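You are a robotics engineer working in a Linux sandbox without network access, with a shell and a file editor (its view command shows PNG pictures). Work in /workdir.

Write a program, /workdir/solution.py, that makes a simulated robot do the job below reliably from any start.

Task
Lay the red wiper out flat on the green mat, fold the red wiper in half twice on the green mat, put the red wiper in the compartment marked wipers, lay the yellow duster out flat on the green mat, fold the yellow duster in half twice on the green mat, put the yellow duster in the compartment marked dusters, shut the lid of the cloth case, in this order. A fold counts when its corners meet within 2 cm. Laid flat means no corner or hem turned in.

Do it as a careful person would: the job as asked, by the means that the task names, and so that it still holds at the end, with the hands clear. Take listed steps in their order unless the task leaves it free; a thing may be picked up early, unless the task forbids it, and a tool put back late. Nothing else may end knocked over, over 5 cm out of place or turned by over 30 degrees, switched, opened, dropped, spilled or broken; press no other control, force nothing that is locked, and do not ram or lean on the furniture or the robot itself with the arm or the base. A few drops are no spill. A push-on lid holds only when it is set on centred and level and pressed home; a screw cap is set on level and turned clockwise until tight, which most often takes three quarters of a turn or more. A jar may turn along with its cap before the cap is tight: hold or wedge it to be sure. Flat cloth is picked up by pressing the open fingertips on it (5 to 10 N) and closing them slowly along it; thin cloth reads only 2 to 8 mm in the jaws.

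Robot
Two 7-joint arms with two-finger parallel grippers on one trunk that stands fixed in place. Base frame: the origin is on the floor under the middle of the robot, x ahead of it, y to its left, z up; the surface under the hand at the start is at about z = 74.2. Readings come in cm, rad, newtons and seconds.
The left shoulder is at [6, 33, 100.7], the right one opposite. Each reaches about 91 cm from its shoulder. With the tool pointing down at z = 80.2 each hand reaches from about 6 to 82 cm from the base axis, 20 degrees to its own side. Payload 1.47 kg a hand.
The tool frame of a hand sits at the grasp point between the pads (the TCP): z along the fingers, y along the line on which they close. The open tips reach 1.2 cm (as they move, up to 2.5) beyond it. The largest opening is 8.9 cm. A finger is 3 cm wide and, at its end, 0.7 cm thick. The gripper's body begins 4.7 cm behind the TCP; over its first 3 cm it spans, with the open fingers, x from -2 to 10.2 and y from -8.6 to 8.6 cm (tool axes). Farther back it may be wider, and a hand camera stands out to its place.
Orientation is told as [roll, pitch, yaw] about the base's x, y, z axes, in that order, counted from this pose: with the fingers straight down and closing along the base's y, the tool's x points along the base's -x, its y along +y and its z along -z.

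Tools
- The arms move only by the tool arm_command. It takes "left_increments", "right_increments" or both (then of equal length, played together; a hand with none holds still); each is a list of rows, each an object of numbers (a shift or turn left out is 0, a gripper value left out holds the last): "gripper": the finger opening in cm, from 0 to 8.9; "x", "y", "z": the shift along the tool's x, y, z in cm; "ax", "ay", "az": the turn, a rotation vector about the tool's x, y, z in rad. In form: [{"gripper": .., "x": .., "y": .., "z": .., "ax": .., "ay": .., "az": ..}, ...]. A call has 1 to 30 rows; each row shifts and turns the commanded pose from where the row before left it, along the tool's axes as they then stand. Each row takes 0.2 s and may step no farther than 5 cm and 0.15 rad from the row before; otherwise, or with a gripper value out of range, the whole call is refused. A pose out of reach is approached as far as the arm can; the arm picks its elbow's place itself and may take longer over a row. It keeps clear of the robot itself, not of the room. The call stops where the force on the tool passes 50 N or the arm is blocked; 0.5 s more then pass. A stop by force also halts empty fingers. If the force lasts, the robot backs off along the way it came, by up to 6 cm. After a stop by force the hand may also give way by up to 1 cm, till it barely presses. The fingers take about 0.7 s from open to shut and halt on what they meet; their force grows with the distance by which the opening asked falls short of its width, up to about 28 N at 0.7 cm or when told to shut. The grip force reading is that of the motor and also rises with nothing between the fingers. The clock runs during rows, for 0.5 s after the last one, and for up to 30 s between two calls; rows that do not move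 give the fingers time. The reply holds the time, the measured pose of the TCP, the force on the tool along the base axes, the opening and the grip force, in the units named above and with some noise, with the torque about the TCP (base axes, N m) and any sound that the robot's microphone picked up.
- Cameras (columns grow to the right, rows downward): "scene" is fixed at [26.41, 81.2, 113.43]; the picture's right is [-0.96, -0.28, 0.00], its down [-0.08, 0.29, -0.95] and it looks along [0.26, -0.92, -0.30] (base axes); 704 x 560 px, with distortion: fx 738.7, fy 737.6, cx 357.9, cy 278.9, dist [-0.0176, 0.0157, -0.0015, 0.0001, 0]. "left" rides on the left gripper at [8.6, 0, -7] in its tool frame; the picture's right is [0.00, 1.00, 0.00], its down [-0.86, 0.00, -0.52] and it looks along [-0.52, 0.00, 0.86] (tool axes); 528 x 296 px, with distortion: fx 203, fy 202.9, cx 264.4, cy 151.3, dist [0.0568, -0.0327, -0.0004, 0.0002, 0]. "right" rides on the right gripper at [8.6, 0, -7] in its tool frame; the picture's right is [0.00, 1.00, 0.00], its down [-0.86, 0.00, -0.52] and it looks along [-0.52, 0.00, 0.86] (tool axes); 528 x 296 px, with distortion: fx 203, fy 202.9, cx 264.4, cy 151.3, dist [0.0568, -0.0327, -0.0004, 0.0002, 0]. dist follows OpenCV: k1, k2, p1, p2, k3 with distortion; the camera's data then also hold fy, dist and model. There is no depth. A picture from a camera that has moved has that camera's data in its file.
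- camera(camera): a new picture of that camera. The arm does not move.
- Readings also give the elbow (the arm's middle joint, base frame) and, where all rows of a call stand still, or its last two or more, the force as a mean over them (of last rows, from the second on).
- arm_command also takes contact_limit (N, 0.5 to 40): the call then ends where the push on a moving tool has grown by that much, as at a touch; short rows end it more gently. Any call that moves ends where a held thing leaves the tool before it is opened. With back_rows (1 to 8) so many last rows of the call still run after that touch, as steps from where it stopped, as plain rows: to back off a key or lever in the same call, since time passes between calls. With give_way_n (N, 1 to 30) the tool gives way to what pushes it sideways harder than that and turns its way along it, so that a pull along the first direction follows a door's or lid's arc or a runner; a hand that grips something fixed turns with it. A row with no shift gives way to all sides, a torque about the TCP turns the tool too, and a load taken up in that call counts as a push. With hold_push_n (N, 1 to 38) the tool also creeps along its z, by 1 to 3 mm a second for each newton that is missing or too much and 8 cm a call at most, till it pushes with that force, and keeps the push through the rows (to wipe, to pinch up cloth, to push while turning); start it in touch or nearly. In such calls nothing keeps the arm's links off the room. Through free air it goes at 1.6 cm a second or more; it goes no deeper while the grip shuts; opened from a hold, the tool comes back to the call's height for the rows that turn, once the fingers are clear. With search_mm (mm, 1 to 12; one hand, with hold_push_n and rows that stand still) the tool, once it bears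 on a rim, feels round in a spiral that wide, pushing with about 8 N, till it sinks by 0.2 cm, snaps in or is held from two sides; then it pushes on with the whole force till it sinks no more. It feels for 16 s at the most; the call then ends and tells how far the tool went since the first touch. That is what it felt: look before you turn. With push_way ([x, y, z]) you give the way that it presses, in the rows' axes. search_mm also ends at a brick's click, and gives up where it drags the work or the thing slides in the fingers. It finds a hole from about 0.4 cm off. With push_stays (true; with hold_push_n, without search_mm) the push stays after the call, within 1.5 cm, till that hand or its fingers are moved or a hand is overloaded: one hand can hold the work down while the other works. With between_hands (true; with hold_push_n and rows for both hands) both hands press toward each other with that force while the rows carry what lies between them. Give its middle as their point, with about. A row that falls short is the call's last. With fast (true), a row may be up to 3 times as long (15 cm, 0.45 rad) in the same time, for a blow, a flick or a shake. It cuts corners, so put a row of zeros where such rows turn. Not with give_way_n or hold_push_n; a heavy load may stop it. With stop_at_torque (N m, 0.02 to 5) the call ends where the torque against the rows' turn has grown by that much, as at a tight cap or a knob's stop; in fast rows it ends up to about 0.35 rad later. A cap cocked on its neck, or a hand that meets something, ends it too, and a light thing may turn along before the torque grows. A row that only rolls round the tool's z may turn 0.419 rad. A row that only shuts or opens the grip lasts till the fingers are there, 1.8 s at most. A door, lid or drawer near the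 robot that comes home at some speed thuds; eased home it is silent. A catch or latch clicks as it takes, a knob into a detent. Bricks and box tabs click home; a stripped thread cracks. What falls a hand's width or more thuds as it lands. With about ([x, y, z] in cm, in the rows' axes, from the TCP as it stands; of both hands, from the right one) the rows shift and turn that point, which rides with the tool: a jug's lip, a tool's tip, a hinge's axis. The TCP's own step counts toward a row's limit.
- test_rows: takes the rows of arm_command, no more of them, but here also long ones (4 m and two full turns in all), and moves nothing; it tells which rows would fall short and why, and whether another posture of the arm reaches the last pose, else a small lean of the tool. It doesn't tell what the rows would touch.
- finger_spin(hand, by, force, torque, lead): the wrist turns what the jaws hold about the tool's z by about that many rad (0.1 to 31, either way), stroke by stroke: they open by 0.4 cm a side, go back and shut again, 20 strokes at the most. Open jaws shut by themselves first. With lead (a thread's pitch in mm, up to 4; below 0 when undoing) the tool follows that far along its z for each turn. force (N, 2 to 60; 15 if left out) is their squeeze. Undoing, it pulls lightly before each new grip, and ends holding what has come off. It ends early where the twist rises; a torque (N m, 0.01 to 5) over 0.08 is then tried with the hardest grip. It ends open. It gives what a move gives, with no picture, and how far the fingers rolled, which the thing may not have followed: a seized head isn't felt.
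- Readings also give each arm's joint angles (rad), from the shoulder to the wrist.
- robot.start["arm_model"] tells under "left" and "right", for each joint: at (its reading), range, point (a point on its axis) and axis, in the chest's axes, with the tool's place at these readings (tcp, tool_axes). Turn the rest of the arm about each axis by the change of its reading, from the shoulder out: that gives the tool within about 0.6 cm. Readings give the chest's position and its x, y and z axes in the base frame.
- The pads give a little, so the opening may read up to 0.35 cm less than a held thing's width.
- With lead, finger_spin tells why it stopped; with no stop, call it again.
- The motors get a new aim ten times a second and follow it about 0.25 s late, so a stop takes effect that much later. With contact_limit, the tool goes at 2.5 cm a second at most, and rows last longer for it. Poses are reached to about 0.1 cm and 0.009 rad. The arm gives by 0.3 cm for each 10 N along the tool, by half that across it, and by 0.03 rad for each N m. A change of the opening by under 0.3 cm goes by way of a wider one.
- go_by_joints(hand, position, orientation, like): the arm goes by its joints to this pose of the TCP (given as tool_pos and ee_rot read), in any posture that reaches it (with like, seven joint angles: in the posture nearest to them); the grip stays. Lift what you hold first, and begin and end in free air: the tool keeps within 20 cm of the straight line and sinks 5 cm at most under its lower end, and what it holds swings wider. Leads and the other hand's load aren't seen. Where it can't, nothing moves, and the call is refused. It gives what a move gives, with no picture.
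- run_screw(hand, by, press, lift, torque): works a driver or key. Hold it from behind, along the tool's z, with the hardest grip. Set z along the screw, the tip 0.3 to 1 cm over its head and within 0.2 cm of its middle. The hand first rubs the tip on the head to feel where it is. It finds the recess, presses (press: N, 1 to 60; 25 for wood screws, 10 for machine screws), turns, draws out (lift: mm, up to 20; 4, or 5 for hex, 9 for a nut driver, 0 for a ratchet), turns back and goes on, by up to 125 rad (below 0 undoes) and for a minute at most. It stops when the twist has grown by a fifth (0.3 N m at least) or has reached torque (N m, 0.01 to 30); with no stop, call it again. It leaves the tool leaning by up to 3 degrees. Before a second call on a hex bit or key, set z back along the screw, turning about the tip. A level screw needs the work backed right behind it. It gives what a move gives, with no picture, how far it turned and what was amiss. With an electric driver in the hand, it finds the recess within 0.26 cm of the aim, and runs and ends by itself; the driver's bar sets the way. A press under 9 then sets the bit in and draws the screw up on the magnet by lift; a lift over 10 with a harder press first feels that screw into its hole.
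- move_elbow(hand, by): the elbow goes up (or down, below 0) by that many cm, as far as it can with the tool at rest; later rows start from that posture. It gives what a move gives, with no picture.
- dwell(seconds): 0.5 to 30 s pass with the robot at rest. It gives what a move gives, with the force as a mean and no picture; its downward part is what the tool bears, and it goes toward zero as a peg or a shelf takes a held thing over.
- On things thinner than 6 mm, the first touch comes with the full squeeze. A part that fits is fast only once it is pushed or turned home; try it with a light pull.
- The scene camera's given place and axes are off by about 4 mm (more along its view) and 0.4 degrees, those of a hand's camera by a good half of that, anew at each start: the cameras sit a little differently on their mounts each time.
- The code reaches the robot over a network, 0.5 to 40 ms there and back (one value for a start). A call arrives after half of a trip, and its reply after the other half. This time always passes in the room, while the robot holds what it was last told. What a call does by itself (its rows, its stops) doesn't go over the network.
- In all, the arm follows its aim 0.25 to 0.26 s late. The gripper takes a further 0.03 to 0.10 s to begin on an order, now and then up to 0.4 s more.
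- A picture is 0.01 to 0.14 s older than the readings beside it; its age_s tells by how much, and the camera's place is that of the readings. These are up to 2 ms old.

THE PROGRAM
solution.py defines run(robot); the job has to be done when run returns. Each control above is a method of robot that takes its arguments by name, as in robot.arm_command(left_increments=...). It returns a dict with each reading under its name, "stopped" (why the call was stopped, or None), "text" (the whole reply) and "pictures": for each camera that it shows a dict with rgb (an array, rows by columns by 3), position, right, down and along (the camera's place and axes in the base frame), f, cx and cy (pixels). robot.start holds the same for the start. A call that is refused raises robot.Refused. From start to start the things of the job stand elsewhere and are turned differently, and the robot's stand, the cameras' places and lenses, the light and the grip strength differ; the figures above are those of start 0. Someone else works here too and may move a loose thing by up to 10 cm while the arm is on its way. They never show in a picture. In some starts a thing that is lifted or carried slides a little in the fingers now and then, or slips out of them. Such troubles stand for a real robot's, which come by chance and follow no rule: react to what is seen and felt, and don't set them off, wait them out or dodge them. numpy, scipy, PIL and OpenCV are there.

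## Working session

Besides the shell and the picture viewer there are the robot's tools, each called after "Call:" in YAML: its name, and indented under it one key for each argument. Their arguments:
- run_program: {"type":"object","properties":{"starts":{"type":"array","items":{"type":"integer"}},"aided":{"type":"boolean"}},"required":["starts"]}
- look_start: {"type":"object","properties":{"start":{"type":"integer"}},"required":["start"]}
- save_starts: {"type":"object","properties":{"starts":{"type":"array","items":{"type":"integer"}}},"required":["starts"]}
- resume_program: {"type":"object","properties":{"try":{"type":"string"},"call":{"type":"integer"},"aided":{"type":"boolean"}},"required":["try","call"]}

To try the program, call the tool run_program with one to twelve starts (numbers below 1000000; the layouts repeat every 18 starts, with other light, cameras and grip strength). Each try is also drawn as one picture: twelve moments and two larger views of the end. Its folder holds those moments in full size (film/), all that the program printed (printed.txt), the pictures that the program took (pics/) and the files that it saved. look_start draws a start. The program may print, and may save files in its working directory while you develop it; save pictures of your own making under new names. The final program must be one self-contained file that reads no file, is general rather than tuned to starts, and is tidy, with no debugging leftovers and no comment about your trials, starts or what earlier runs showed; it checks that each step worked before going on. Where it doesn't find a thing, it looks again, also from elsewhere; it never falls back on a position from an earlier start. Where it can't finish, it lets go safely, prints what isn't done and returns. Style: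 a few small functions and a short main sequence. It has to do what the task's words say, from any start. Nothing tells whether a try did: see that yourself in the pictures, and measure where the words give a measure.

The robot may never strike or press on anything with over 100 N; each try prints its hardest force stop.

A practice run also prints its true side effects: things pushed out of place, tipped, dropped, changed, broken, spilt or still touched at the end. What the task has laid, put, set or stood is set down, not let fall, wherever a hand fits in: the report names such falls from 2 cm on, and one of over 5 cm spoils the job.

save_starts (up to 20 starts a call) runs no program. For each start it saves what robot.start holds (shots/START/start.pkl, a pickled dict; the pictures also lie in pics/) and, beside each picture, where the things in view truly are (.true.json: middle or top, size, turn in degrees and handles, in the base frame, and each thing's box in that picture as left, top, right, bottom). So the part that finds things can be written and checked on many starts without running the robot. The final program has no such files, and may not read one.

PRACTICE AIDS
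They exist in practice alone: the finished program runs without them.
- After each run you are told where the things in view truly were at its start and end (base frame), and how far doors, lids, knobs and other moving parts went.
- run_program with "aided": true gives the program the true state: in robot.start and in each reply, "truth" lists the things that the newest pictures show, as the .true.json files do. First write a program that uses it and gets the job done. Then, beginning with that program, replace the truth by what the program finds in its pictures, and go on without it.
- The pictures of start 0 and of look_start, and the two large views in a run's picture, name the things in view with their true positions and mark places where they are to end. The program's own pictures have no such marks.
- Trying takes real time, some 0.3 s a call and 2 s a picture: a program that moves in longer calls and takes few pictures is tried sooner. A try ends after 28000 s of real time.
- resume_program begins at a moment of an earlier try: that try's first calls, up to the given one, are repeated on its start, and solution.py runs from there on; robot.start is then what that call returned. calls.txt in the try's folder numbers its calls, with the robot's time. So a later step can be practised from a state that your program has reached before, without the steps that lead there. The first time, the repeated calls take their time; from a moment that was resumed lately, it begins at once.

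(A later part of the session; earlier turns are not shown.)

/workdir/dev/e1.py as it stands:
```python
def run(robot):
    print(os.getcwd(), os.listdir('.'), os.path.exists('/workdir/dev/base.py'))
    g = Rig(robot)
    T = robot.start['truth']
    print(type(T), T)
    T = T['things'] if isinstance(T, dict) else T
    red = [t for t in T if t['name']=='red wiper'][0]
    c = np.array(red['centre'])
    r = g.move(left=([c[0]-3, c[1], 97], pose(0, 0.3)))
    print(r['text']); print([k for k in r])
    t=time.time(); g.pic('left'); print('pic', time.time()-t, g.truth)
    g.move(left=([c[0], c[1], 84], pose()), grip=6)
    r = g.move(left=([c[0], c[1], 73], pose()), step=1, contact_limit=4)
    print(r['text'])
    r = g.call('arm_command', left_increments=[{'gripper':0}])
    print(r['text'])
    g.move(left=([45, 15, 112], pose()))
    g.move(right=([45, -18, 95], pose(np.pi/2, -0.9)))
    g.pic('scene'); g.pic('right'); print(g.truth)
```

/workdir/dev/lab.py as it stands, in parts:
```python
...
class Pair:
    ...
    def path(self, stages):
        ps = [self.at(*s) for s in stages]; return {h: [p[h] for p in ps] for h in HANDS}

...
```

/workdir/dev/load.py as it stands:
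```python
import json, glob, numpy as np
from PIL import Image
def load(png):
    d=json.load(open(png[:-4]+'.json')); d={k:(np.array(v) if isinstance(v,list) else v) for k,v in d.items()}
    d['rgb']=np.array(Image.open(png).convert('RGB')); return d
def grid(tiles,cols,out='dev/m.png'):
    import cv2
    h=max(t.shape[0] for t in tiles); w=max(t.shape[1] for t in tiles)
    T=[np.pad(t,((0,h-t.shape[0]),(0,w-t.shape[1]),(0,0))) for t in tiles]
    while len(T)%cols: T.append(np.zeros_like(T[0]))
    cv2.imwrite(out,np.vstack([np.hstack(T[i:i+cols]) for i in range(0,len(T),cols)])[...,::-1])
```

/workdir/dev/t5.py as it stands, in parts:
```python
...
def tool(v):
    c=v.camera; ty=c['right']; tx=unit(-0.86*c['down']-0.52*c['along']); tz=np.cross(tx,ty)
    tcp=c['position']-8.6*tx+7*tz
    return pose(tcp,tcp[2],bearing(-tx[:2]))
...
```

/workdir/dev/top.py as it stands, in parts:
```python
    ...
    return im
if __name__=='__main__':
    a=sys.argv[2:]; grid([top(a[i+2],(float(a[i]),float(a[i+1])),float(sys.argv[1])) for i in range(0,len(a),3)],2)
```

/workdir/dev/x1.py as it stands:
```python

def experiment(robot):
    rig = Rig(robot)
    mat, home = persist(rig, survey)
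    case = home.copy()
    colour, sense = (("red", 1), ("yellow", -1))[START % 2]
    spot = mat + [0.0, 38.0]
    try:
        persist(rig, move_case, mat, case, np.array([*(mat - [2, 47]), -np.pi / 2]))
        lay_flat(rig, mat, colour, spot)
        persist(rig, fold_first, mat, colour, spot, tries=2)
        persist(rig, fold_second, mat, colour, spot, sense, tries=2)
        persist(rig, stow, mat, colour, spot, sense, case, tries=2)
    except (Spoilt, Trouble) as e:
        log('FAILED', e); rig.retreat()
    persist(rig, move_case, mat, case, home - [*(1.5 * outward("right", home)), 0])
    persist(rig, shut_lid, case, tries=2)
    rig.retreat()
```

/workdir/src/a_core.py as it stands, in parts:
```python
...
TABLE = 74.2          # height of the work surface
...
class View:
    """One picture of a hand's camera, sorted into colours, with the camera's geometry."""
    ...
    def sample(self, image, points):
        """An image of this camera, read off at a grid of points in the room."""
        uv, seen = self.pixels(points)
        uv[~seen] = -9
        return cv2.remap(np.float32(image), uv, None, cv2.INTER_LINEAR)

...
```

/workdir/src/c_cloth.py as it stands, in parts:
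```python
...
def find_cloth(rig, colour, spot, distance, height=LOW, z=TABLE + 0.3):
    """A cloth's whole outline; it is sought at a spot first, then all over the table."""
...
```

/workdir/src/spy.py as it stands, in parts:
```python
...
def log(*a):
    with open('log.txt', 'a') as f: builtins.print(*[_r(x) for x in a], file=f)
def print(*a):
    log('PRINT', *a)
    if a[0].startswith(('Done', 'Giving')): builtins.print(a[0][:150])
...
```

Call:
run_program:
  starts: [0,1,2,3,4,5,6,7,8,9,10,11]
  aided: true

```text
start 0: the program ran to its end; ended at 505 s after 225 calls; force stops 1, the hardest at 50 N; side effects: wc lid is still touched; picture: runs/022_start0/film.png
truly, at the start (base frame, cm): red wiper middle [48.5, 18.7, 75.9]; green mat top [58.7, -14.0, 74.2], turned -90.0 degrees; compartment marked wipers top [71.9, -22.1, 74.6], turned 113.0 degrees; yellow duster middle [67.9, 23.5, 76.0]; compartment marked dusters top [54.5, -29.7, 74.6], turned 113.0 degrees; cloth case lid middle [57.8, -13.5, 88.9], turned to 110.0 degrees (shut 0.0, open 110.0); cloth case middle [63.2, -25.9, 76.4], turned 113.0 degrees
truly, at the end (base frame, cm): red wiper middle [57.8, -13.7, 74.3]; green mat top [58.7, -14.0, 74.2], turned -90.0 degrees; compartment marked wipers top [70.6, -22.2, 74.7], turned 113.0 degrees; yellow duster middle [67.9, 23.5, 76.0]; compartment marked dusters top [53.2, -29.7, 74.8], turned 113.0 degrees; cloth case lid middle [61.7, -25.5, 84.0], turned to 27.6 degrees (shut 0.0, open 110.0); cloth case middle [61.9, -25.9, 76.6], turned 113.0 degrees
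truly, parts that move: cloth case lid turns from 0 (shut) to 110 (open) degrees: 110 at the start, 27.6 to 110 on the way, 27.6 at the end
1038, in call
    r = getattr(self.r, name)(**kw); self.n += 1
           ~~~~~~~~~~~~^^
Refused: 8.91 is not a number from 0 to 8.9

start 1: the program ran to its end; ended at 473 s after 202 calls; force stops 0; side effects: wc lid is still touched; picture: runs/022_start1/film.png
truly, at the start (base frame, cm): red wiper middle [43.1, 23.7, 76.0]; green mat top [53.8, -9.0, 74.2], turned -90.0 degrees; compartment marked wipers top [41.0, -49.5, 74.5], turned -8.0 degrees; yellow duster middle [67.2, 27.4, 75.8]; compartment marked dusters top [43.6, -30.7, 74.6], turned -8.0 degrees; cloth case lid middle [55.7, -42.0, 88.8], turned to 110.0 degrees (shut 0.0, open 110.0); cloth case middle [42.3, -40.1, 76.4], turned -8.0 degrees
truly, at the end (base frame, cm): red wiper middle [43.1, 23.7, 76.0]; yellow duster middle [41.6, -29.8, 75.4]; cloth case lid middle [41.0, -40.3, 82.5], turned to 20.0 degrees (shut 0.0, open 110.0); cloth case middle [41.0, -40.2, 76.4], turned -8.0 degrees; mailer leaflet middle [61.9, -39.0, 52.3], turned -90.0 degrees
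truly, parts that move: cloth case lid turns from 0 (shut) to 110 (open) degrees: 110 at the start, 11.3 to 110 on the way, 20 at the end
1038, in call
    r = getattr(self.r, name)(**kw); self.n += 1
           ~~~~~~~~~~~~^^
Refused: 8.94 is not a number from 0 to 8.9

start 2: the program ran to its end; ended at 485 s after 221 calls; force stops 2, the hardest at 50 N; side effects: none; picture: runs/022_start2/film.png
truly, at the start (base frame, cm): red wiper middle [30.3, 44.1, 76.2]; green mat top [43.8, 11.0, 74.2], turned -90.0 degrees; compartment marked wipers top [43.7, -28.5, 74.4], turned -106.0 degrees; yellow duster middle [58.2, 44.0, 76.0]; compartment marked dusters top [61.9, -33.7, 74.4], turned -106.0 degrees; cloth case middle [52.8, -31.1, 76.2], turned -106.0 degrees
truly, at the end (base frame, cm): red wiper middle [51.7, 6.5, 75.4]; green mat top [43.8, 11.0, 74.2], turned -90.0 degrees; compartment marked wipers top [42.4, -28.5, 74.4], turned -106.0 degrees; yellow duster middle [58.2, 44.0, 76.0]; compartment marked dusters top [60.6, -33.7, 74.4], turned -106.0 degrees; cloth case lid middle [51.7, -30.4, 78.7], turned to -0.0 degrees (shut 0.0, open 110.0); cloth case middle [51.5, -31.1, 76.2], turned -106.0 degrees
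truly, parts that move: cloth case lid turns from 0 (shut) to 110 (open) degrees: 110 at the start, -0 to 110 on the way, -0 at the end

start 3: the program ran to its end; ended at 445 s after 225 calls; force stops 7, the hardest at 68 N; side effects: none; picture: runs/022_start3/film.png
truly, at the start (base frame, cm): red wiper middle [33.7, 24.1, 76.1]; green mat top [43.8, -14.0, 74.2], turned -90.0 degrees; compartment marked wipers top [40.0, -30.2, 74.6], turned -28.0 degrees; yellow duster middle [56.7, 27.2, 75.5]; compartment marked dusters top [49.0, -13.5, 74.6], turned -28.0 degrees; cloth case lid middle [56.4, -28.3, 88.9], turned to 110.0 degrees (shut 0.0, open 110.0); cloth case middle [44.5, -21.9, 76.4], turned -28.0 degrees
truly, at the end (base frame, cm): red wiper middle [33.7, 24.1, 76.1]; green mat top [43.8, -14.0, 74.2], turned -90.0 degrees; compartment marked wipers top [38.0, -30.0, 74.8], turned -28.0 degrees; yellow duster middle [51.2, -1.2, 75.2]; compartment marked dusters top [46.9, -13.2, 75.3], turned -28.0 degrees; cloth case lid middle [41.8, -21.4, 79.3], turned to -0.0 degrees (shut 0.0, open 110.0); cloth case middle [42.5, -21.7, 76.9], turned -28.0 degrees
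truly, parts that move: cloth case lid turns from 0 (shut) to 110 (open) degrees: 110 at the start, -0 to 110 on the way, -0 at the end

start 4: the program ran to its end; ended at 484 s after 215 calls; force stops 0; side effects: none; picture: runs/022_start4/film.png
truly, at the start (base frame, cm): red wiper middle [41.8, 29.9, 76.0]; green mat top [53.8, -9.0, 74.2], turned -90.0 degrees; compartment marked wipers top [63.1, -26.8, 74.6], turned -155.0 degrees; yellow duster middle [64.9, 25.8, 76.0]; compartment marked dusters top [71.1, -44.0, 74.5], turned -155.0 degrees; cloth case lid middle [54.9, -41.2, 88.8], turned to 110.0 degrees (shut 0.0, open 110.0); cloth case middle [67.1, -35.4, 76.4], turned -155.0 degrees
truly, at the end (base frame, cm): red wiper middle [61.0, -26.0, 76.0]; green mat top [53.8, -9.0, 74.2], turned -90.0 degrees; compartment marked wipers top [61.8, -26.9, 74.6], turned -154.0 degrees; yellow duster middle [64.9, 25.8, 76.0]; cloth case lid middle [66.5, -35.2, 78.9], turned to -0.0 degrees (shut 0.0, open 110.0)
truly, parts that move: cloth case lid turns from 0 (shut) to 110 (open) degrees: 110 at the start, -0 to 110 on the way, -0 at the end

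start 5: the program ran to its end; ended at 227 s after 102 calls; force stops 5, the hardest at 60 N; side effects: none; picture: runs/022_start5/film.png
truly, at the start (base frame, cm): red wiper middle [47.2, 27.3, 76.3]; green mat top [58.8, -14.0, 74.2], turned -90.0 degrees; compartment marked wipers top [69.3, -29.0, 74.6], turned 20.0 degrees; yellow duster middle [69.1, 23.6, 75.7]; compartment marked dusters top [62.7, -11.2, 74.6], turned 20.0 degrees; cloth case middle [66.0, -20.1, 76.4], turned 20.0 degrees; cloth case lid middle [78.7, -15.4, 88.9], turned to 110.0 degrees (shut 0.0, open 110.0)
truly, at the end (base frame, cm): red wiper middle [47.2, 27.3, 76.3]; green mat top [58.8, -14.0, 74.2], turned -90.0 degrees; compartment marked wipers top [47.0, -60.5, 74.4], turned -90.0 degrees; yellow duster middle [68.4, -8.6, 74.8]; compartment marked dusters top [66.0, -60.5, 74.4], turned -90.0 degrees
truly, parts that move: cloth case lid turns from 0 (shut) to 110 (open) degrees: 110 at the start, 110 to 110 on the way, 110 at the end
1038, in call
    r = getattr(self.r, name)(**kw); self.n += 1
           ~~~~~~~~~~~~^^
Refused: 8.92 is not a number from 0 to 8.9

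start 6: the program ran to its end; ended at 426 s after 190 calls; force stops 0; side effects: none; picture: runs/022_start6/film.png
truly, at the start (base frame, cm): red wiper middle [48.2, 25.9, 75.8]; green mat top [58.8, -14.0, 74.2], turned -90.0 degrees; compartment marked wipers top [73.9, -12.7, 74.6], turned 144.0 degrees; yellow duster middle [69.2, 18.3, 75.8]; cloth case lid middle [57.4, -12.4, 88.9], turned to 110.0 degrees (shut 0.0, open 110.0)
truly, at the end (base frame, cm): red wiper middle [73.7, -11.7, 76.0]; green mat top [58.8, -14.0, 74.2], turned -90.0 degrees; compartment marked wipers top [72.7, -12.8, 74.6], turned 144.0 degrees; yellow duster middle [69.2, 18.3, 75.8]
truly, parts that move: cloth case lid turns from 0 (shut) to 110 (open) degrees: 110 at the start, -0 to 110 on the way, -0 at the end

start 7: the program ran to its end; ended at 493 s after 224 calls; force stops 0; side effects: none; picture: runs/022_start7/film.png
truly, at the start (base frame, cm): red wiper middle [39.5, 33.1, 75.9]; green mat top [48.8, -4.0, 74.2], turned -90.0 degrees; compartment marked wipers top [62.7, -32.1, 74.6], turned 154.0 degrees; yellow duster middle [61.4, 27.5, 76.0]; compartment marked dusters top [54.3, -49.2, 74.5], turned 154.0 degrees; cloth case lid middle [46.3, -34.8, 88.8], turned to 110.0 degrees (shut 0.0, open 110.0); cloth case middle [58.5, -40.7, 76.4], turned 154.0 degrees
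truly, at the end (base frame, cm): red wiper middle [39.5, 33.1, 75.9]; green mat top [48.8, -4.0, 74.2], turned -90.0 degrees; compartment marked wipers top [61.4, -32.4, 74.6], turned 153.0 degrees; yellow duster middle [51.1, -51.2, 75.9]; compartment marked dusters top [52.9, -49.3, 74.5], turned 153.0 degrees; cloth case lid middle [57.8, -41.2, 78.8], turned to -0.0 degrees (shut 0.0, open 110.0); cloth case middle [57.1, -40.9, 76.4], turned 153.0 degrees
truly, parts that move: cloth case lid turns from 0 (shut) to 110 (open) degrees: 110 at the start, -0 to 110 on the way, -0 at the end
1038, in call
    r = getattr(self.r, name)(**kw); self.n += 1
           ~~~~~~~~~~~~^^
Refused: 8.91 is not a number from 0 to 8.9

start 8: the program ran to its end; ended at 628 s after 267 calls; force stops 0; side effects: none; picture: runs/022_start8/film.png
truly, at the start (base frame, cm): red wiper middle [35.8, 27.7, 75.9]; green mat top [48.8, -9.0, 74.2], turned -90.0 degrees; compartment marked wipers top [46.6, -35.9, 74.6], turned 5.0 degrees; yellow duster middle [60.5, 26.7, 76.1]; compartment marked dusters top [45.0, -16.9, 74.6], turned 5.0 degrees; cloth case lid middle [59.3, -25.2, 88.9], turned to 110.0 degrees (shut 0.0, open 110.0); cloth case middle [45.8, -26.4, 76.4], turned 5.0 degrees
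truly, at the end (base frame, cm): red wiper middle [44.2, -8.8, 74.4]; green mat top [48.8, -9.0, 74.2], turned -90.0 degrees; compartment marked wipers top [39.1, -33.9, 74.6], turned -26.0 degrees; yellow duster middle [60.5, 26.7, 76.1]; compartment marked dusters top [47.5, -16.9, 74.9], turned -26.0 degrees; cloth case lid middle [42.6, -25.2, 79.1], turned to -0.0 degrees (shut 0.0, open 110.0); cloth case middle [43.3, -25.4, 76.6], turned -26.0 degrees
truly, parts that move: cloth case lid turns from 0 (shut) to 110 (open) degrees: 110 at the start, -0 to 110 on the way, -0 at the end
ine 1051, in g
    out = f(*a, **k)
  File "solution.py", line 478, in shut_lid
    case[:] = find_case(rig, case)
              ~~~~~~~~~^^^^^^^^^^^
  File "solution.py", line 428, in find_case
    raise Trouble("the open case is not to be seen")
<run_path>.Trouble: the open case is not to be seen

start 9: the program ran to its end; ended at 770 s after 322 calls; force stops 2, the hardest at 111 N; side effects: none; picture: runs/022_start9/film.png
truly, at the start (base frame, cm): red wiper middle [45.4, 18.0, 75.9]; green mat top [58.8, -14.0, 74.2], turned -90.0 degrees; compartment marked wipers top [72.1, -13.6, 74.6], turned -167.0 degrees; yellow duster middle [67.2, 21.4, 75.8]; compartment marked dusters top [76.5, -32.0, 74.6], turned -167.0 degrees; cloth case lid middle [61.1, -25.9, 88.9], turned to 110.0 degrees (shut 0.0, open 110.0); cloth case middle [74.3, -22.8, 76.4], turned -167.0 degrees
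truly, at the end (base frame, cm): red wiper middle [45.4, 18.0, 75.9]; green mat top [58.8, -14.0, 74.2], turned -90.0 degrees; compartment marked wipers top [69.1, -17.7, 74.6], turned -174.0 degrees; yellow duster middle [72.0, -39.0, 75.5]
truly, parts that move: cloth case lid turns from 0 (shut) to 110 (open) degrees: 110 at the start, -0 to 110 on the way, -0 at the end

start 10: the program ran to its end; ended at 463 s after 232 calls; force stops 10, the hardest at 75 N; side effects: none; picture: runs/022_start10/film.png
truly, at the start (base frame, cm): red wiper middle [41.6, 31.8, 75.6]; green mat top [53.7, -4.0, 74.2], turned -90.0 degrees; compartment marked wipers top [54.9, -18.3, 74.6], turned 29.0 degrees; yellow duster middle [63.4, 32.0, 75.8]; compartment marked dusters top [45.7, -1.7, 74.6], turned 29.0 degrees; cloth case lid middle [62.2, -3.5, 88.9], turned to 110.0 degrees (shut 0.0, open 110.0); cloth case middle [50.3, -10.0, 76.4], turned 29.0 degrees
truly, at the end (base frame, cm): red wiper middle [52.5, 11.2, 75.6]; green mat top [53.7, -4.0, 74.2], turned -90.0 degrees; compartment marked wipers top [53.2, -18.9, 74.6], turned 29.0 degrees; yellow duster middle [63.4, 32.0, 75.8]; compartment marked dusters top [44.1, -2.2, 74.7], turned 29.0 degrees
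truly, parts that move: cloth case lid turns from 0 (shut) to 110 (open) degrees: 110 at the start, -0 to 110 on the way, -0 at the end

start 11: the program ran to its end; ended at 310 s after 140 calls; force stops 0; side effects: none; picture: runs/022_start11/film.png
truly, at the start (base frame, cm): red wiper middle [35.8, 28.7, 76.1]; green mat top [48.8, -4.0, 74.2], turned -90.0 degrees; compartment marked wipers top [67.3, -46.3, 74.4], turned 86.0 degrees; yellow duster middle [61.2, 28.0, 75.9]; compartment marked dusters top [48.3, -45.0, 74.4], turned 86.0 degrees; cloth case lid middle [58.8, -32.2, 88.7], turned to 110.0 degrees (shut 0.0, open 110.0); cloth case middle [57.8, -45.7, 76.2], turned 86.0 degrees
truly, at the end (base frame, cm): red wiper middle [35.8, 28.7, 76.1]; green mat top [48.8, -4.0, 74.2], turned -90.0 degrees; yellow duster middle [48.9, -1.2, 74.4]; compartment marked dusters top [47.3, -44.8, 74.4], turned 87.0 degrees; cloth case lid middle [56.8, -45.9, 78.7], turned to -0.0 degrees (shut 0.0, open 110.0); cloth case middle [56.8, -45.2, 76.2], turned 87.0 degrees
truly, parts that move: cloth case lid turns from 0 (shut) to 110 (open) degrees: 110 at the start, -0 to 110 on the way, -0 at the end
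```

```bash
cd /workdir; cat > dev/flow.sh <<'EOF'
#!/bin/bash
# flow.sh RUN [starts]: one paragraph per start
cd /workdir; r=$1; shift; ss="$@"; [ -z "$ss" ] && ss=$(ls -d runs/${r}_start* | sed 's/.*start//' | sort -n)
for s in $ss; do echo "--- $s"; python3 - runs/${r}_start$s/log.txt <<'PY'
import sys,re
out=[];n=0
for l in open(sys.argv[1]):
    l=l.rstrip()
    if l.startswith('#'):
        n=l.split()[0]
        m=re.search(r'(force on the tool[^;]*|blocked[^;]*|passed[^;]*|thud[^.]*|left the[^.]*)',l)
        if m and 'contact' not in l: out.append(f'[{n} {m.group(1)[:40]}]')
    elif l.startswith('>>'): out.append(l[3:]+n)
    elif l.startswith(('PRINT','FAILED','CRASH')): out.append('<'+l[:110]+'>')
    elif l.startswith('== find_cloth'):
        m=re.search(r'area=(\d+).*size=(.*) flaw=(.*)',l); out.append(f'({m.group(1)} {m.group(2)} {m.group(3)})')
    elif l.startswith('== bared'): out.append('bared'+l[14:])
print(' '.join(out))
PY
done
EOF
chmod +x dev/flow.sh; dev/flow.sh 022
```

```text
--- 0
carry_case#6 lay_flat#19 (211 [51.1, 45.74] 66.34) open_up#21 lay_out#33 [#35 force on the tool changed by as much as ] (427 [17.99, 27.72] 16.81) <PRINT laying out the red cloth: a hand has no cloth; going on> (415 [16.43, 26.73] 12.48) lay_out#57 [#59 force on the tool changed by as much as ] (703 [24.07, 28.71] 7.41) unroll#65 (821 [27.58, 29.24] 5.43) unroll#72 (837 [28.12, 29.31] 4.46) unroll#79 (845 [28.49, 29.32] 3.07) unroll#86 (849 [28.71, 29.25] 1.90) unroll#93 (860 [29.18, 29.19] 1.26) open_up#100 <PRINT laying out the red cloth: the left arm fell short; going on> (857 [29.13, 29.18] 1.41) open_up#108 <PRINT laying out the red cloth: the left arm fell short; going on> (856 [29.13, 29.15] 1.59) open_up#116 <PRINT laying out the red cloth: the left arm fell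 short; going on> (856 [29.12, 29.15] 1.42) open_up#125 <PRINT laying out the red cloth: the left arm fell short; going on> (857 [29.16, 29.18] 1.59) open_up#133 <PRINT laying out the red cloth: the left arm fell short; going on> (857 [29.13, 29.16] 1.36) open_up#141 <PRINT laying out the red cloth: the left arm fell short; going on> (855 [29.06, 29.16] 1.42) open_up#150 <PRINT laying out the red cloth: the left arm fell short; going on> (855 [29.07, 29.14] 1.39) open_up#158 <PRINT laying out the red cloth: the left arm fell short; going on> (855 [29.11, 29.15] 1.44) open_up#167 <PRINT laying out the red cloth: the left arm fell short; going on> (855 [29.15, 29.18] 1.39) open_up#175 <PRINT laying out the red cloth: the left arm fell short; going on> (856 [29.13, 29.18] 1.42) open_up#183 <PRINT laying out the red cloth: the left arm fell short; going on> (856 [29.13, 29.16] 1.34) open_up#192 <PRINT laying out the red cloth: the left arm fell short; going on> <FAILED the red cloth does not come to lie flat> carry_case#204 [#212 force on the tool changed by as much as ] shut_lid#217 [#224 force on the tool passed its limit at 50] <PRINT shut_lid: a move was stopped (stopped in row 18 (right hand): the force on the tool passed its limit at > <CRASH Traceback (most recent call last):>
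--- 1
carry_case#6 lay_flat#19 (266 [15.06, 19.3] 16.46) open_up#21 lay_out#33 [#35 force on the tool changed by as much as ] (621 [23.0, 27.71] 12.65) lay_out#45 [#47 force on the tool changed by as much as ] (777 [26.49, 28.99] 3.45) unroll#53 (844 [28.88, 28.81] 1.32) unroll#60 (843 [28.9, 28.96] 1.42) lay_out#71 [#73 force on the tool changed by as much as ] (786 [26.59, 29.11] 3.51) unroll#79 (843 [28.74, 28.96] 1.51) lay_out#90 [#92 force on the tool changed by as much as ] (783 [26.56, 29.17] 3.19) unroll#98 (855 [29.0, 29.16] 0.81) fold_first#105 (855 [29.0, 29.19] 0.80) fold_down#113 fold_second#117 (444 [29.88, 14.61] 15.32) bared 1.35 bared 2.0 fold_down#139 stow#143 (229 [15.45, 14.91] 17.09) carry_case#148 (230 [15.46, 14.98] 17.01) (220 [14.54, 15.75] 15.58) carry_case#179 shut_lid#193 [#201 left the tool; the commanded pose is now] <PRINT shut_lid: a move was stopped (stopped in row 4 (right hand): the held thing left the tool; the commanded> <CRASH Traceback (most recent call last):>
--- 2
carry_case#6 lay_flat#18 (227 [14.1, 17.1] 20.97) open_up#20 <PRINT laying out the red cloth: the right arm fell short; going on> (327 [23.19, 14.34] 17.64) open_up#37 <PRINT laying out the red cloth: the left arm fell short; going on> (327 [23.19, 14.39] 17.18) open_up#45 <PRINT laying out the red cloth: the left arm fell short; going on> (327 [23.26, 14.39] 17.55) open_up#53 <PRINT laying out the red cloth: the left arm fell short; going on> (327 [23.1, 14.49] 18.15) open_up#62 <PRINT laying out the red cloth: the left arm fell short; going on> (327 [23.23, 14.35] 17.52) open_up#70 <PRINT laying out the red cloth: the left arm fell short; going on> (326 [23.19, 14.32] 17.33) open_up#78 [#79 force on the tool passed its limit at 50] <PRINT laying out the red cloth: a move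 was stopped (stopped in row 13 (right hand): the force on the tool pass> (326 [23.2, 14.37] 17.35) open_up#85 <PRINT laying out the red cloth: the left arm fell short; going on> (326 [23.08, 14.35] 17.46) open_up#94 <PRINT laying out the red cloth: the left arm fell short; going on> (327 [23.12, 14.4] 17.81) open_up#102 <PRINT laying out the red cloth: the left arm fell short; going on> (328 [23.33, 14.42] 17.30) open_up#110 [#111 force on the tool passed its limit at 50] <PRINT laying out the red cloth: a move was stopped (stopped in row 12 (right hand): the force on the tool pass> (327 [23.19, 14.32] 17.29) open_up#117 <PRINT laying out the red cloth: the left arm fell short; going on> (327 [23.35, 14.35] 17.54) open_up#125 <PRINT laying out the red cloth: the left arm fell short; going on> (326 [23.16, 14.41] 17.67) open_up#133 <PRINT laying out the red cloth: the left arm fell short; going on> (327 [23.25, 14.37] 16.96) open_up#141 <PRINT laying out the red cloth: the left arm fell short; going on> (327 [23.06, 14.46] 17.25) open_up#149 <PRINT laying out the red cloth: the left arm fell short; going on> (327 [23.13, 14.45] 18.08) open_up#158 <PRINT laying out the red cloth: the left arm fell short; going on> (326 [23.2, 14.3] 17.29) open_up#166 <PRINT laying out the red cloth: the left arm fell short; going on> (327 [23.29, 14.4] 17.64) open_up#174 <PRINT laying out the red cloth: the left arm fell short; going on> (327 [22.98, 14.45] 17.76) open_up#183 <PRINT laying out the red cloth: the left arm fell short; going on> <FAILED the red cloth does not come to lie flat> carry_case#195 shut_lid#207 [#216 thud]
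--- 3
carry_case#6 lay_flat#18 (247 [13.27, 20.85] 20.82) open_up#20 [#32 left the tool; the commanded pose is now] <PRINT laying out the yellow cloth: a move was stopped (stopped in row 3 (right hand): the held thing left the > (399 [27.95, 18.94] 14.95) open_up#40 <PRINT laying out the yellow cloth: the left arm fell short; going on> (400 [28.54, 19.0] 14.86) open_up#48 <PRINT laying out the yellow cloth: the left arm fell short; going on> (400 [27.76, 18.55] 15.07) open_up#56 <PRINT laying out the yellow cloth: the left arm fell short; going on> (400 [27.56, 15.61] 15.52) open_up#65 <PRINT laying out the yellow cloth: the left arm fell short; going on> (400 [27.54, 15.82] 15.20) open_up#73 [#74 force on the tool passed its limit at 50] <PRINT laying out the yellow cloth: a move was stopped (stopped in row 12 (right hand): the force on the tool p> (400 [27.62, 15.8] 15.77) open_up#80 <PRINT laying out the yellow cloth: the left arm fell short; going on> (399 [27.71, 15.59] 15.41) open_up#88 <PRINT laying out the yellow cloth: the left arm fell short; going on> (400 [28.24, 18.75] 14.73) open_up#97 <PRINT laying out the yellow cloth: the left arm fell short; going on> (401 [27.94, 18.44] 14.52) open_up#105 <PRINT laying out the yellow cloth: the left arm fell short; going on> (400 [27.87, 18.71] 15.18) open_up#113 <PRINT laying out the yellow cloth: the left arm fell short; going on> (400 [27.94, 18.42] 14.81) open_up#121 <PRINT laying out the yellow cloth: the left arm fell short; going on> [#125 force on the tool passed its limit at 50] (401 [27.72, 15.76] 15.18) open_up#129 <PRINT laying out the yellow cloth: the left arm fell short; going on> (400 [27.55, 15.73] 15.26) open_up#138 [#139 force on the tool passed its limit at 50] <PRINT laying out the yellow cloth: a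 move was stopped (stopped in row 11 (right hand): the force on the tool p> (400 [27.61, 15.79] 15.20) open_up#145 <PRINT laying out the yellow cloth: the left arm fell short; going on> (399 [27.85, 18.55] 15.20) open_up#153 [#154 force on the tool passed its limit at 64] <PRINT laying out the yellow cloth: a move was stopped (stopped in row 12 (left hand): the force on the tool pa> (398 [27.51, 15.78] 15.27) open_up#160 [#161 force on the tool passed its limit at 62] <PRINT laying out the yellow cloth: a move was stopped (stopped in row 12 (right hand): the force on the tool p> (399 [27.49, 15.46] 15.45) open_up#167 [#168 force on the tool passed its limit at 68] <PRINT laying out the yellow cloth: a move was stopped (stopped in row 12 (right hand): the force on the tool p> (400 [27.77, 15.79] 15.10) open_up#175 <PRINT laying out the yellow cloth: the left arm fell short; going on> (399 [27.87, 15.5] 15.04) open_up#183 <PRINT laying out the yellow cloth: the left arm fell short; going on> <FAILED the yellow cloth does not come to lie flat> carry_case#195 [#202 force on the tool changed by as much as ] shut_lid#207 [#214 force on the tool passed its limit at 51] <PRINT shut_lid: a move was stopped (stopped in row 17 (right hand): the force on the tool passed its limit at > [#216 thud] shut_lid#217
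--- 4
carry_case#6 lay_flat#18 (262 [12.95, 21.68] 17.28) open_up#20 lay_out#32 [#34 force on the tool changed by as much as ] (420 [17.81, 28.05] 15.49) lay_out#44 [#46 force on the tool changed by as much as ] (742 [26.24, 27.83] 4.84) unroll#52 (831 [29.17, 28.62] 1.80) unroll#59 (866 [29.39, 29.15] 1.02) unroll#66 (861 [29.13, 29.17] 1.06) lay_out#77 [#79 force on the tool changed by as much as ] (796 [26.54, 29.39] 3.43) unroll#85 (872 [29.49, 29.24] 1.21) lay_out#96 [#98 force on the tool changed by as much as ] (798 [26.77, 29.39] 3.11) unroll#104 (875 [29.33, 29.46] 0.87) fold_first#111 (879 [29.51, 29.45] 0.98) fold_down#119 fold_second#123 (445 [29.68, 14.74] 14.98) bared 0.0 bared 1.65 fold_down#145 stow#149 (233 [15.56, 14.67] 15.51) carry_case#154 (230 [15.54, 14.61] 15.59) (208 [13.94, 15.15] 16.70) carry_case#184 shut_lid#196 <PRINT shut_lid: the right arm fell short; trying again> [#206 thud] shut_lid#207
--- 5
carry_case#6 [#13 left the tool; the commanded pose is now] <PRINT move_case: a move was stopped (stopped in row 16 (right hand): the held thing left the tool; the command> carry_case#19 lay_flat#32 (243 [13.83, 19.06] 17.40) open_up#34 lay_out#46 [#48 force on the tool changed by as much as ] (414 [27.23, 18.46] 17.44) open_up#54 [#55 force on the tool passed its limit at 60] <PRINT laying out the yellow cloth: a move was stopped (stopped in row 15 (left hand): the force on the tool pa> (415 [27.3, 18.2] 18.26) open_up#61 <PRINT laying out the yellow cloth: the left arm fell short; going on> (413 [27.54, 18.31] 17.83) open_up#68 <PRINT laying out the yellow cloth: the left arm fell short; going on> [#72 force on the tool passed its limit at 53] (414 [26.89, 18.84] 16.87) open_up#76 <PRINT laying out the yellow cloth: the left arm fell short; going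 on> [#80 force on the tool passed its limit at 52] (414 [27.14, 18.08] 18.45) open_up#84 <PRINT laying out the yellow cloth: the left arm fell short; going on> [#88 force on the tool passed its limit at 52] (414 [27.07, 18.44] 17.72) open_up#92 <PRINT laying out the yellow cloth: the left arm fell short; going on> [#96 force on the tool passed its limit at 52] (411 [27.66, 18.57] 17.77) open_up#100 <PRINT laying out the yellow cloth: the left arm fell short; going on> <CRASH Traceback (most recent call last):>
--- 6
carry_case#6 lay_flat#19 (253 [21.28, 15.67] 18.85) open_up#21 lay_out#33 [#35 force on the tool changed by as much as ] (686 [27.5, 25.68] 6.19) lay_out#45 [#47 force on the tool changed by as much as ] (773 [26.26, 29.15] 4.33) unroll#53 (858 [29.24, 29.06] 1.38) unroll#60 (857 [29.2, 29.04] 1.44) lay_out#71 [#73 force on the tool changed by as much as ] (794 [26.61, 29.37] 3.11) unroll#79 (866 [29.22, 29.28] 0.82) fold_first#86 (864 [29.09, 29.3] 0.83) fold_down#94 fold_second#98 (437 [29.45, 14.62] 15.32) bared 0.0 bared 2.0 fold_down#120 stow#124 (230 [15.51, 14.85] 14.97) carry_case#129 (229 [15.36, 14.91] 14.83) (216 [14.18, 15.47] 15.77) carry_case#159 shut_lid#171 [#179 thud] <PRINT shut_lid: the right arm fell short; trying again> shut_lid#182
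--- 7
carry_case#6 lay_flat#18 (232 [13.6, 17.51] 19.57) open_up#20 lay_out#32 [#34 force on the tool changed by as much as ] (380 [24.69, 45.18] 34.36) lay_out#44 [#46 force on the tool changed by as much as ] (548 [24.51, 22.19] 13.09) lay_out#57 [#59 force on the tool changed by as much as ] (681 [26.76, 24.57] 5.59) lay_out#70 [#72 force on the tool changed by as much as ] (755 [27.05, 27.68] 4.77) unroll#78 (867 [29.45, 29.14] 0.87) fold_first#85 (864 [29.28, 29.08] 0.98) fold_down#93 fold_second#97 <PRINT fold_second: the right arm fell short; trying again> fold_second#102 (457 [30.69, 14.76] 15.28) bared 1.15 bared 2.1 fold_down#124 stow#128 (239 [15.85, 15.0] 15.80) carry_case#133 (236 [15.69, 14.97] 15.72) <PRINT stow: the left arm fell short; trying again> stow#163 (219 [15.0, 15.65] 15.42) carry_case#168 (205 [14.68, 13.83] 16.06) (203 [14.44, 14.79] 16.57) carry_case#200 shut_lid#213 [#222 thud] <CRASH Traceback (most recent call last):>
--- 8
carry_case#6 lay_flat#19 (234 [18.0, 17.38] 23.66) open_up#23 lay_out#35 [#37 force on the tool changed by as much as ] (434 [17.8, 27.67] 19.17) <PRINT laying out the red cloth: a hand has no cloth; going on> (409 [15.19, 27.88] 14.02) lay_out#59 [#61 force on the tool changed by as much as ] (294 [26.26, 17.5] 25.92) lay_out#71 [#73 force on the tool changed by as much as ] (480 [25.14, 26.69] 12.29) lay_out#83 [#85 force on the tool changed by as much as ] (747 [25.19, 29.1] 6.75) unroll#91 (829 [28.37, 28.98] 3.64) unroll#98 (855 [29.16, 28.99] 1.58) lay_out#109 [#111 force on the tool changed by as much as ] (787 [26.47, 29.23] 3.45) unroll#117 (863 [29.23, 29.18] 1.31) unroll#124 (858 [29.0, 29.08] 1.04) lay_out#135 [#137 force on the tool changed by as much as ] (791 [26.6, 29.21] 3.41) unroll#143 (862 [29.14, 29.32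] 1.19) unroll#150 (859 [29.14, 29.16] 0.65) [#161 left the tool; the commanded pose is now] <PRINT laying out the red cloth: a move was stopped (stopped in row 3 (left hand): the held thing left the tool> (790 [26.68, 29.22] 4.71) lay_out#173 [#175 force on the tool changed by as much as ] (743 [25.44, 29.55] 7.94) unroll#181 (806 [27.63, 29.18] 4.41) unroll#188 (837 [28.67, 28.94] 1.88) unroll#195 (840 [28.75, 28.95] 1.13) open_up#202 <PRINT laying out the red cloth: the left arm fell short; going on> (842 [28.67, 28.91] 1.34) open_up#209 <PRINT laying out the red cloth: the left arm fell short; going on> <FAILED the red cloth does not come to lie flat> carry_case#221 [#228 force on the tool changed by as much as ] shut_lid#234 [#243 thud] <PRINT shut_lid: the lid is not shut; trying again> shut_lid#248 <CRASH Traceback (most recent call last):>
--- 9
carry_case#6 lay_flat#18 (232 [20.85, 12.82] 20.01) open_up#20 lay_out#32 [#34 force on the tool changed by as much as ] (521 [21.84, 24.78] 14.34) lay_out#44 (394 [19.84, 28.7] 12.61) lay_out#56 [#58 force on the tool changed by as much as ] (748 [26.05, 28.26] 3.65) unroll#64 (825 [28.3, 28.7] 2.01) lay_out#75 [#77 force on the tool changed by as much as ] (775 [26.36, 29.04] 3.56) unroll#83 (822 [28.03, 28.78] 2.33) unroll#90 (837 [28.66, 28.72] 1.48) unroll#97 (834 [28.48, 28.77] 1.37) lay_out#108 [#110 force on the tool changed by as much as ] (776 [26.4, 28.97] 3.30) unroll#116 (830 [28.1, 29.07] 2.95) lay_out#127 [#129 force on the tool changed by as much as ] (774 [26.2, 29.13] 3.54) unroll#135 (853 [29.02, 29.03] 1.03) unroll#142 (845 [28.7, 28.98] 1.28) lay_out#153 [#155 force on the tool changed by as much as ] (782 [26.39, 29.15] 3.45) unroll#161 (825 [27.63, 29.11] 2.07) lay_out#172 [#174 force on the tool changed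 by as much as ] (773 [26.09, 29.21] 3.82) unroll#180 (850 [28.88, 29.05] 1.03) unroll#187 (849 [28.94, 28.93] 0.94) fold_first#194 (846 [28.82, 28.98] 0.97) fold_down#202 fold_second#206 (431 [29.3, 14.48] 15.32) bared 0.0 bared 1.75 fold_down#228 stow#232 (216 [14.69, 14.63] 15.88) carry_case#237 [#244 force on the tool changed by as much as ] (214 [14.6, 14.57] 15.83) (201 [14.48, 14.49] 17.60) carry_case#268 [#275 force on the tool passed its limit at 50] <PRINT move_case: a move was stopped (stopped in row 29 (right hand): the force on the tool passed its limit at> [#277 left the tool; the commanded pose is now] carry_case#283 [#286 force on the tool changed by as much as ] <PRINT move_case: the case is no longer where it was seen; trying again> carry_case#292 shut_lid#304 [#311 force on the tool passed its limit at 11] <PRINT shut_lid: a move was stopped (stopped in row 25 (right hand): the force on the tool passed its limit at > [#312 thud] shut_lid#314
--- 10
carry_case#7 [#15 force on the tool changed by as much as ] carry_case#20 lay_flat#32 (320 [18.28, 20.46] 13.78) open_up#34 <PRINT laying out the red cloth: the cloth offers no second hold; going on> (325 [25.75, 15.26] 16.97) open_up#49 <PRINT laying out the red cloth: the left arm fell short; going on> (328 [25.84, 15.32] 16.95) open_up#57 <PRINT laying out the red cloth: the left arm fell short; going on> (327 [25.86, 15.17] 16.90) open_up#65 <PRINT laying out the red cloth: the left arm fell short; going on> (327 [25.81, 15.2] 16.85) open_up#73 <PRINT laying out the red cloth: the left arm fell short; going on> (326 [25.65, 15.47] 16.24) open_up#82 [#83 force on the tool passed its limit at 50] <PRINT laying out the red cloth: a move was stopped (stopped in row 11 (right hand): the force on the tool pass>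 (325 [25.72, 15.05] 16.19) open_up#89 [#90 force on the tool passed its limit at 50] <PRINT laying out the red cloth: a move was stopped (stopped in row 11 (right hand): the force on the tool pass> (327 [25.59, 15.49] 16.34) open_up#96 <PRINT laying out the red cloth: the left arm fell short; going on> (327 [25.8, 15.21] 16.04) open_up#104 <PRINT laying out the red cloth: the left arm fell short; going on> (326 [25.73, 15.52] 16.12) open_up#112 <PRINT laying out the red cloth: the left arm fell short; going on> (327 [25.85, 15.43] 16.94) open_up#120 [#121 force on the tool passed its limit at 50] <PRINT laying out the red cloth: a move was stopped (stopped in row 10 (right hand): the force on the tool pass> (325 [26.02, 14.96] 15.90) open_up#127 <PRINT laying out the red cloth: the left arm fell short; going on> (326 [25.77, 15.18] 16.64) open_up#135 <PRINT laying out the red cloth: the left arm fell short; going on> [#138 force on the tool passed its limit at 62] (327 [25.92, 14.95] 16.93) open_up#142 [#143 force on the tool passed its limit at 50] <PRINT laying out the red cloth: a move was stopped (stopped in row 10 (right hand): the force on the tool pass> (326 [25.67, 15.0] 16.98) open_up#149 <PRINT laying out the red cloth: the left arm fell short; going on> [#152 force on the tool passed its limit at 75] (326 [25.81, 15.32] 17.08) open_up#158 [#159 force on the tool passed its limit at 60] <PRINT laying out the red cloth: a move was stopped (stopped in row 12 (right hand): the force on the tool pass> (327 [25.74, 15.31] 17.02) open_up#165 <PRINT laying out the red cloth: the left arm fell short; going on> (327 [25.82, 15.6] 17.24) open_up#173 <PRINT laying out the red cloth: the left arm fell short; going on> (326 [26.01, 15.14] 16.44) open_up#182 <PRINT laying out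 the red cloth: the left arm fell short; going on> [#185 force on the tool passed its limit at 63] (326 [26.01, 15.34] 17.09) open_up#189 <PRINT laying out the red cloth: the left arm fell short; going on> [#192 force on the tool passed its limit at 66] <FAILED the red cloth does not come to lie flat> carry_case#201 [#208 force on the tool changed by as much as ] shut_lid#214 [#221 force on the tool passed its limit at 54] <PRINT shut_lid: a move was stopped (stopped in row 16 (right hand): the force on the tool passed its limit at > [#223 thud] shut_lid#224
--- 11
carry_case#6 lay_flat#19 (257 [14.09, 19.35] 21.71) open_up#21 lay_out#33 [#35 force on the tool changed by as much as ] (601 [23.53, 26.81] 13.20) lay_out#45 [#47 force on the tool changed by as much as ] (754 [26.99, 28.02] 3.94) unroll#53 (863 [29.56, 29.11] 2.04) unroll#60 (855 [29.33, 28.95] 2.02) lay_out#71 [#73 force on the tool changed by as much as ] (806 [26.88, 29.54] 2.93) unroll#79 (881 [29.57, 29.6] 0.81) fold_first#86 (878 [29.44, 29.59] 0.87) [#94 left the tool; the commanded pose is now] <PRINT fold_first: a move was stopped (stopped in row 3 (left hand): the held thing left the tool; the commande> fold_first#99 (832 [27.91, 29.69] 3.26) <FAILED it no longer lies flat> carry_case#108 shut_lid#121 <PRINT shut_lid: the right arm fell short; trying again> [#131 thud] shut_lid#132
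```

```bash
cd /workdir
cat > dev/cl.py <<'EOF'
# cl.py COLS R SC spec...   spec = run_start:sel  sel = comma list of indices into find_cloth results, or step name (first find_cloth(s) after step), 'all'
import sys,re
sys.path.insert(0,'/workdir/dev'); exec(open('/workdir/dev/load.py').read()); exec(open('/workdir/src/a_core.py').read())
def top(f,c,z,R=10,sc=40,label='',sharp=1.2):
    v=View(load(f)); s=np.arange(R,-R,-1/sc)
    P=np.dstack([c[0]+s[:,None]+0*s[None],c[1]+s[None]+0*s[:,None],np.full((len(s),len(s)),z)])
    im=np.dstack([v.sample(v.camera['rgb'][...,i],P) for i in range(3)])
    g=im.mean(-1,keepdims=True); im=im+sharp*(g-cv2.GaussianBlur(g,(0,0),sc*.4)[...,None])
    im=np.uint8(np.clip(im,0,255)).copy()
    for k in range(0,int(2*R),2): cv2.line(im,(int(k*sc),0),(int(k*sc),6),(255,255,255));cv2.line(im,(0,int(k*sc)),(6,int(k*sc)),(255,255,255))
    cv2.putText(im,label,(10,22),0,.5,(255,255,255))
    return im
def finds(run):
    out=[];step=''
    for l in open(f'/workdir/runs/{run}/log.txt'):
        m=re.match(r'#(\d+) pic (\S+)',l)
        if m: n,pic=m.groups()
        if l.startswith('>>'): step=l.split()[1]
        if l.startswith('== find_cloth'):
            m=re.search(r'mid=\[(.*?), (.*?)\].*flaw=(.*)',l); out.append((step,n,f'/workdir/runs/{run}/{pic}',(float(m.group(1)),float(m.group(2))),m.group(3)))
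    return out
if __name__=='__main__':
    cols,R,sc=int(sys.argv[1]),float(sys.argv[2]),float(sys.argv[3]); tiles=[]
    for spec in sys.argv[4:]:
        run,sel=spec.split(':'); run=run.replace('_','_start'); F=finds(run)
        for k in sel.split(','):
            L=F if k=='all' else [F[int(k)]] if re.match(r'-?\d+$',k) else F[slice(*[int(x) if x else None for x in k.split('~')])] if '~' in k else [f for f in F if f[0]==k]
            for step,n,pic,c,flaw in L: tiles.append(top(pic,c,TABLE+(0.6 if R<13 else .3),R,sc,f'{run} #{n} {step} {flaw}'))
    grid(tiles,cols,'/workdir/dev/m.png')
EOF
python3 dev/cl.py 4 10.5 22 022_1:stow,-1 022_4:stow,-1 022_6:stow,-1 022_7:-5,-1 022_9:stow,-1
```

```text
(no output)
```

View /workdir/dev/m.png

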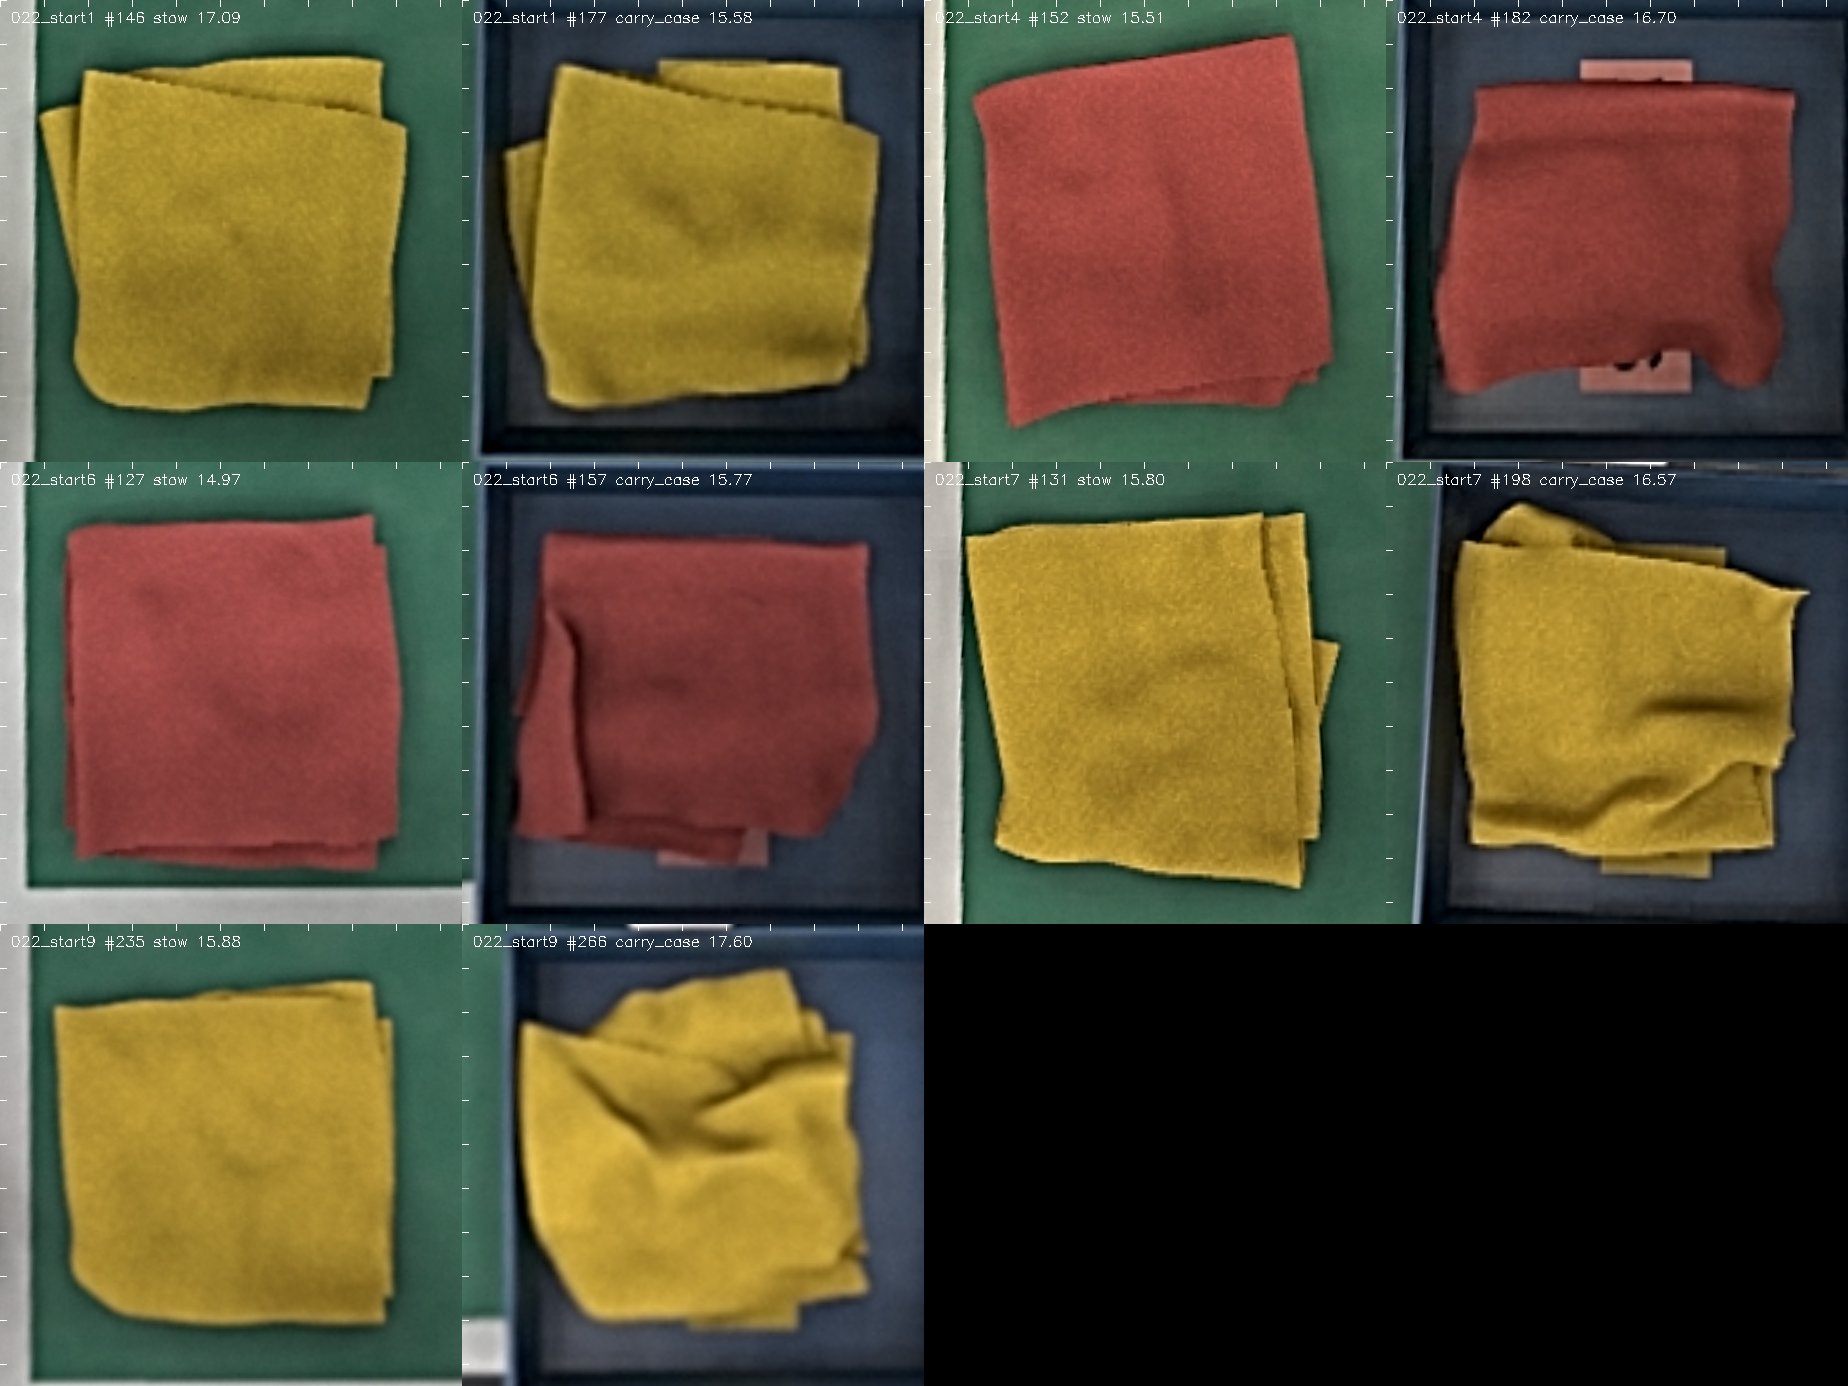

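```bash
cd /workdir; python3 dev/cl.py 4 19 12 022_1:fold_first,fold_second 022_4:fold_first,fold_second 022_6:fold_first,fold_second 022_7:fold_first,fold_second 022_9:fold_first,fold_second 022_11:fold_first
```

```text
(no output)
```

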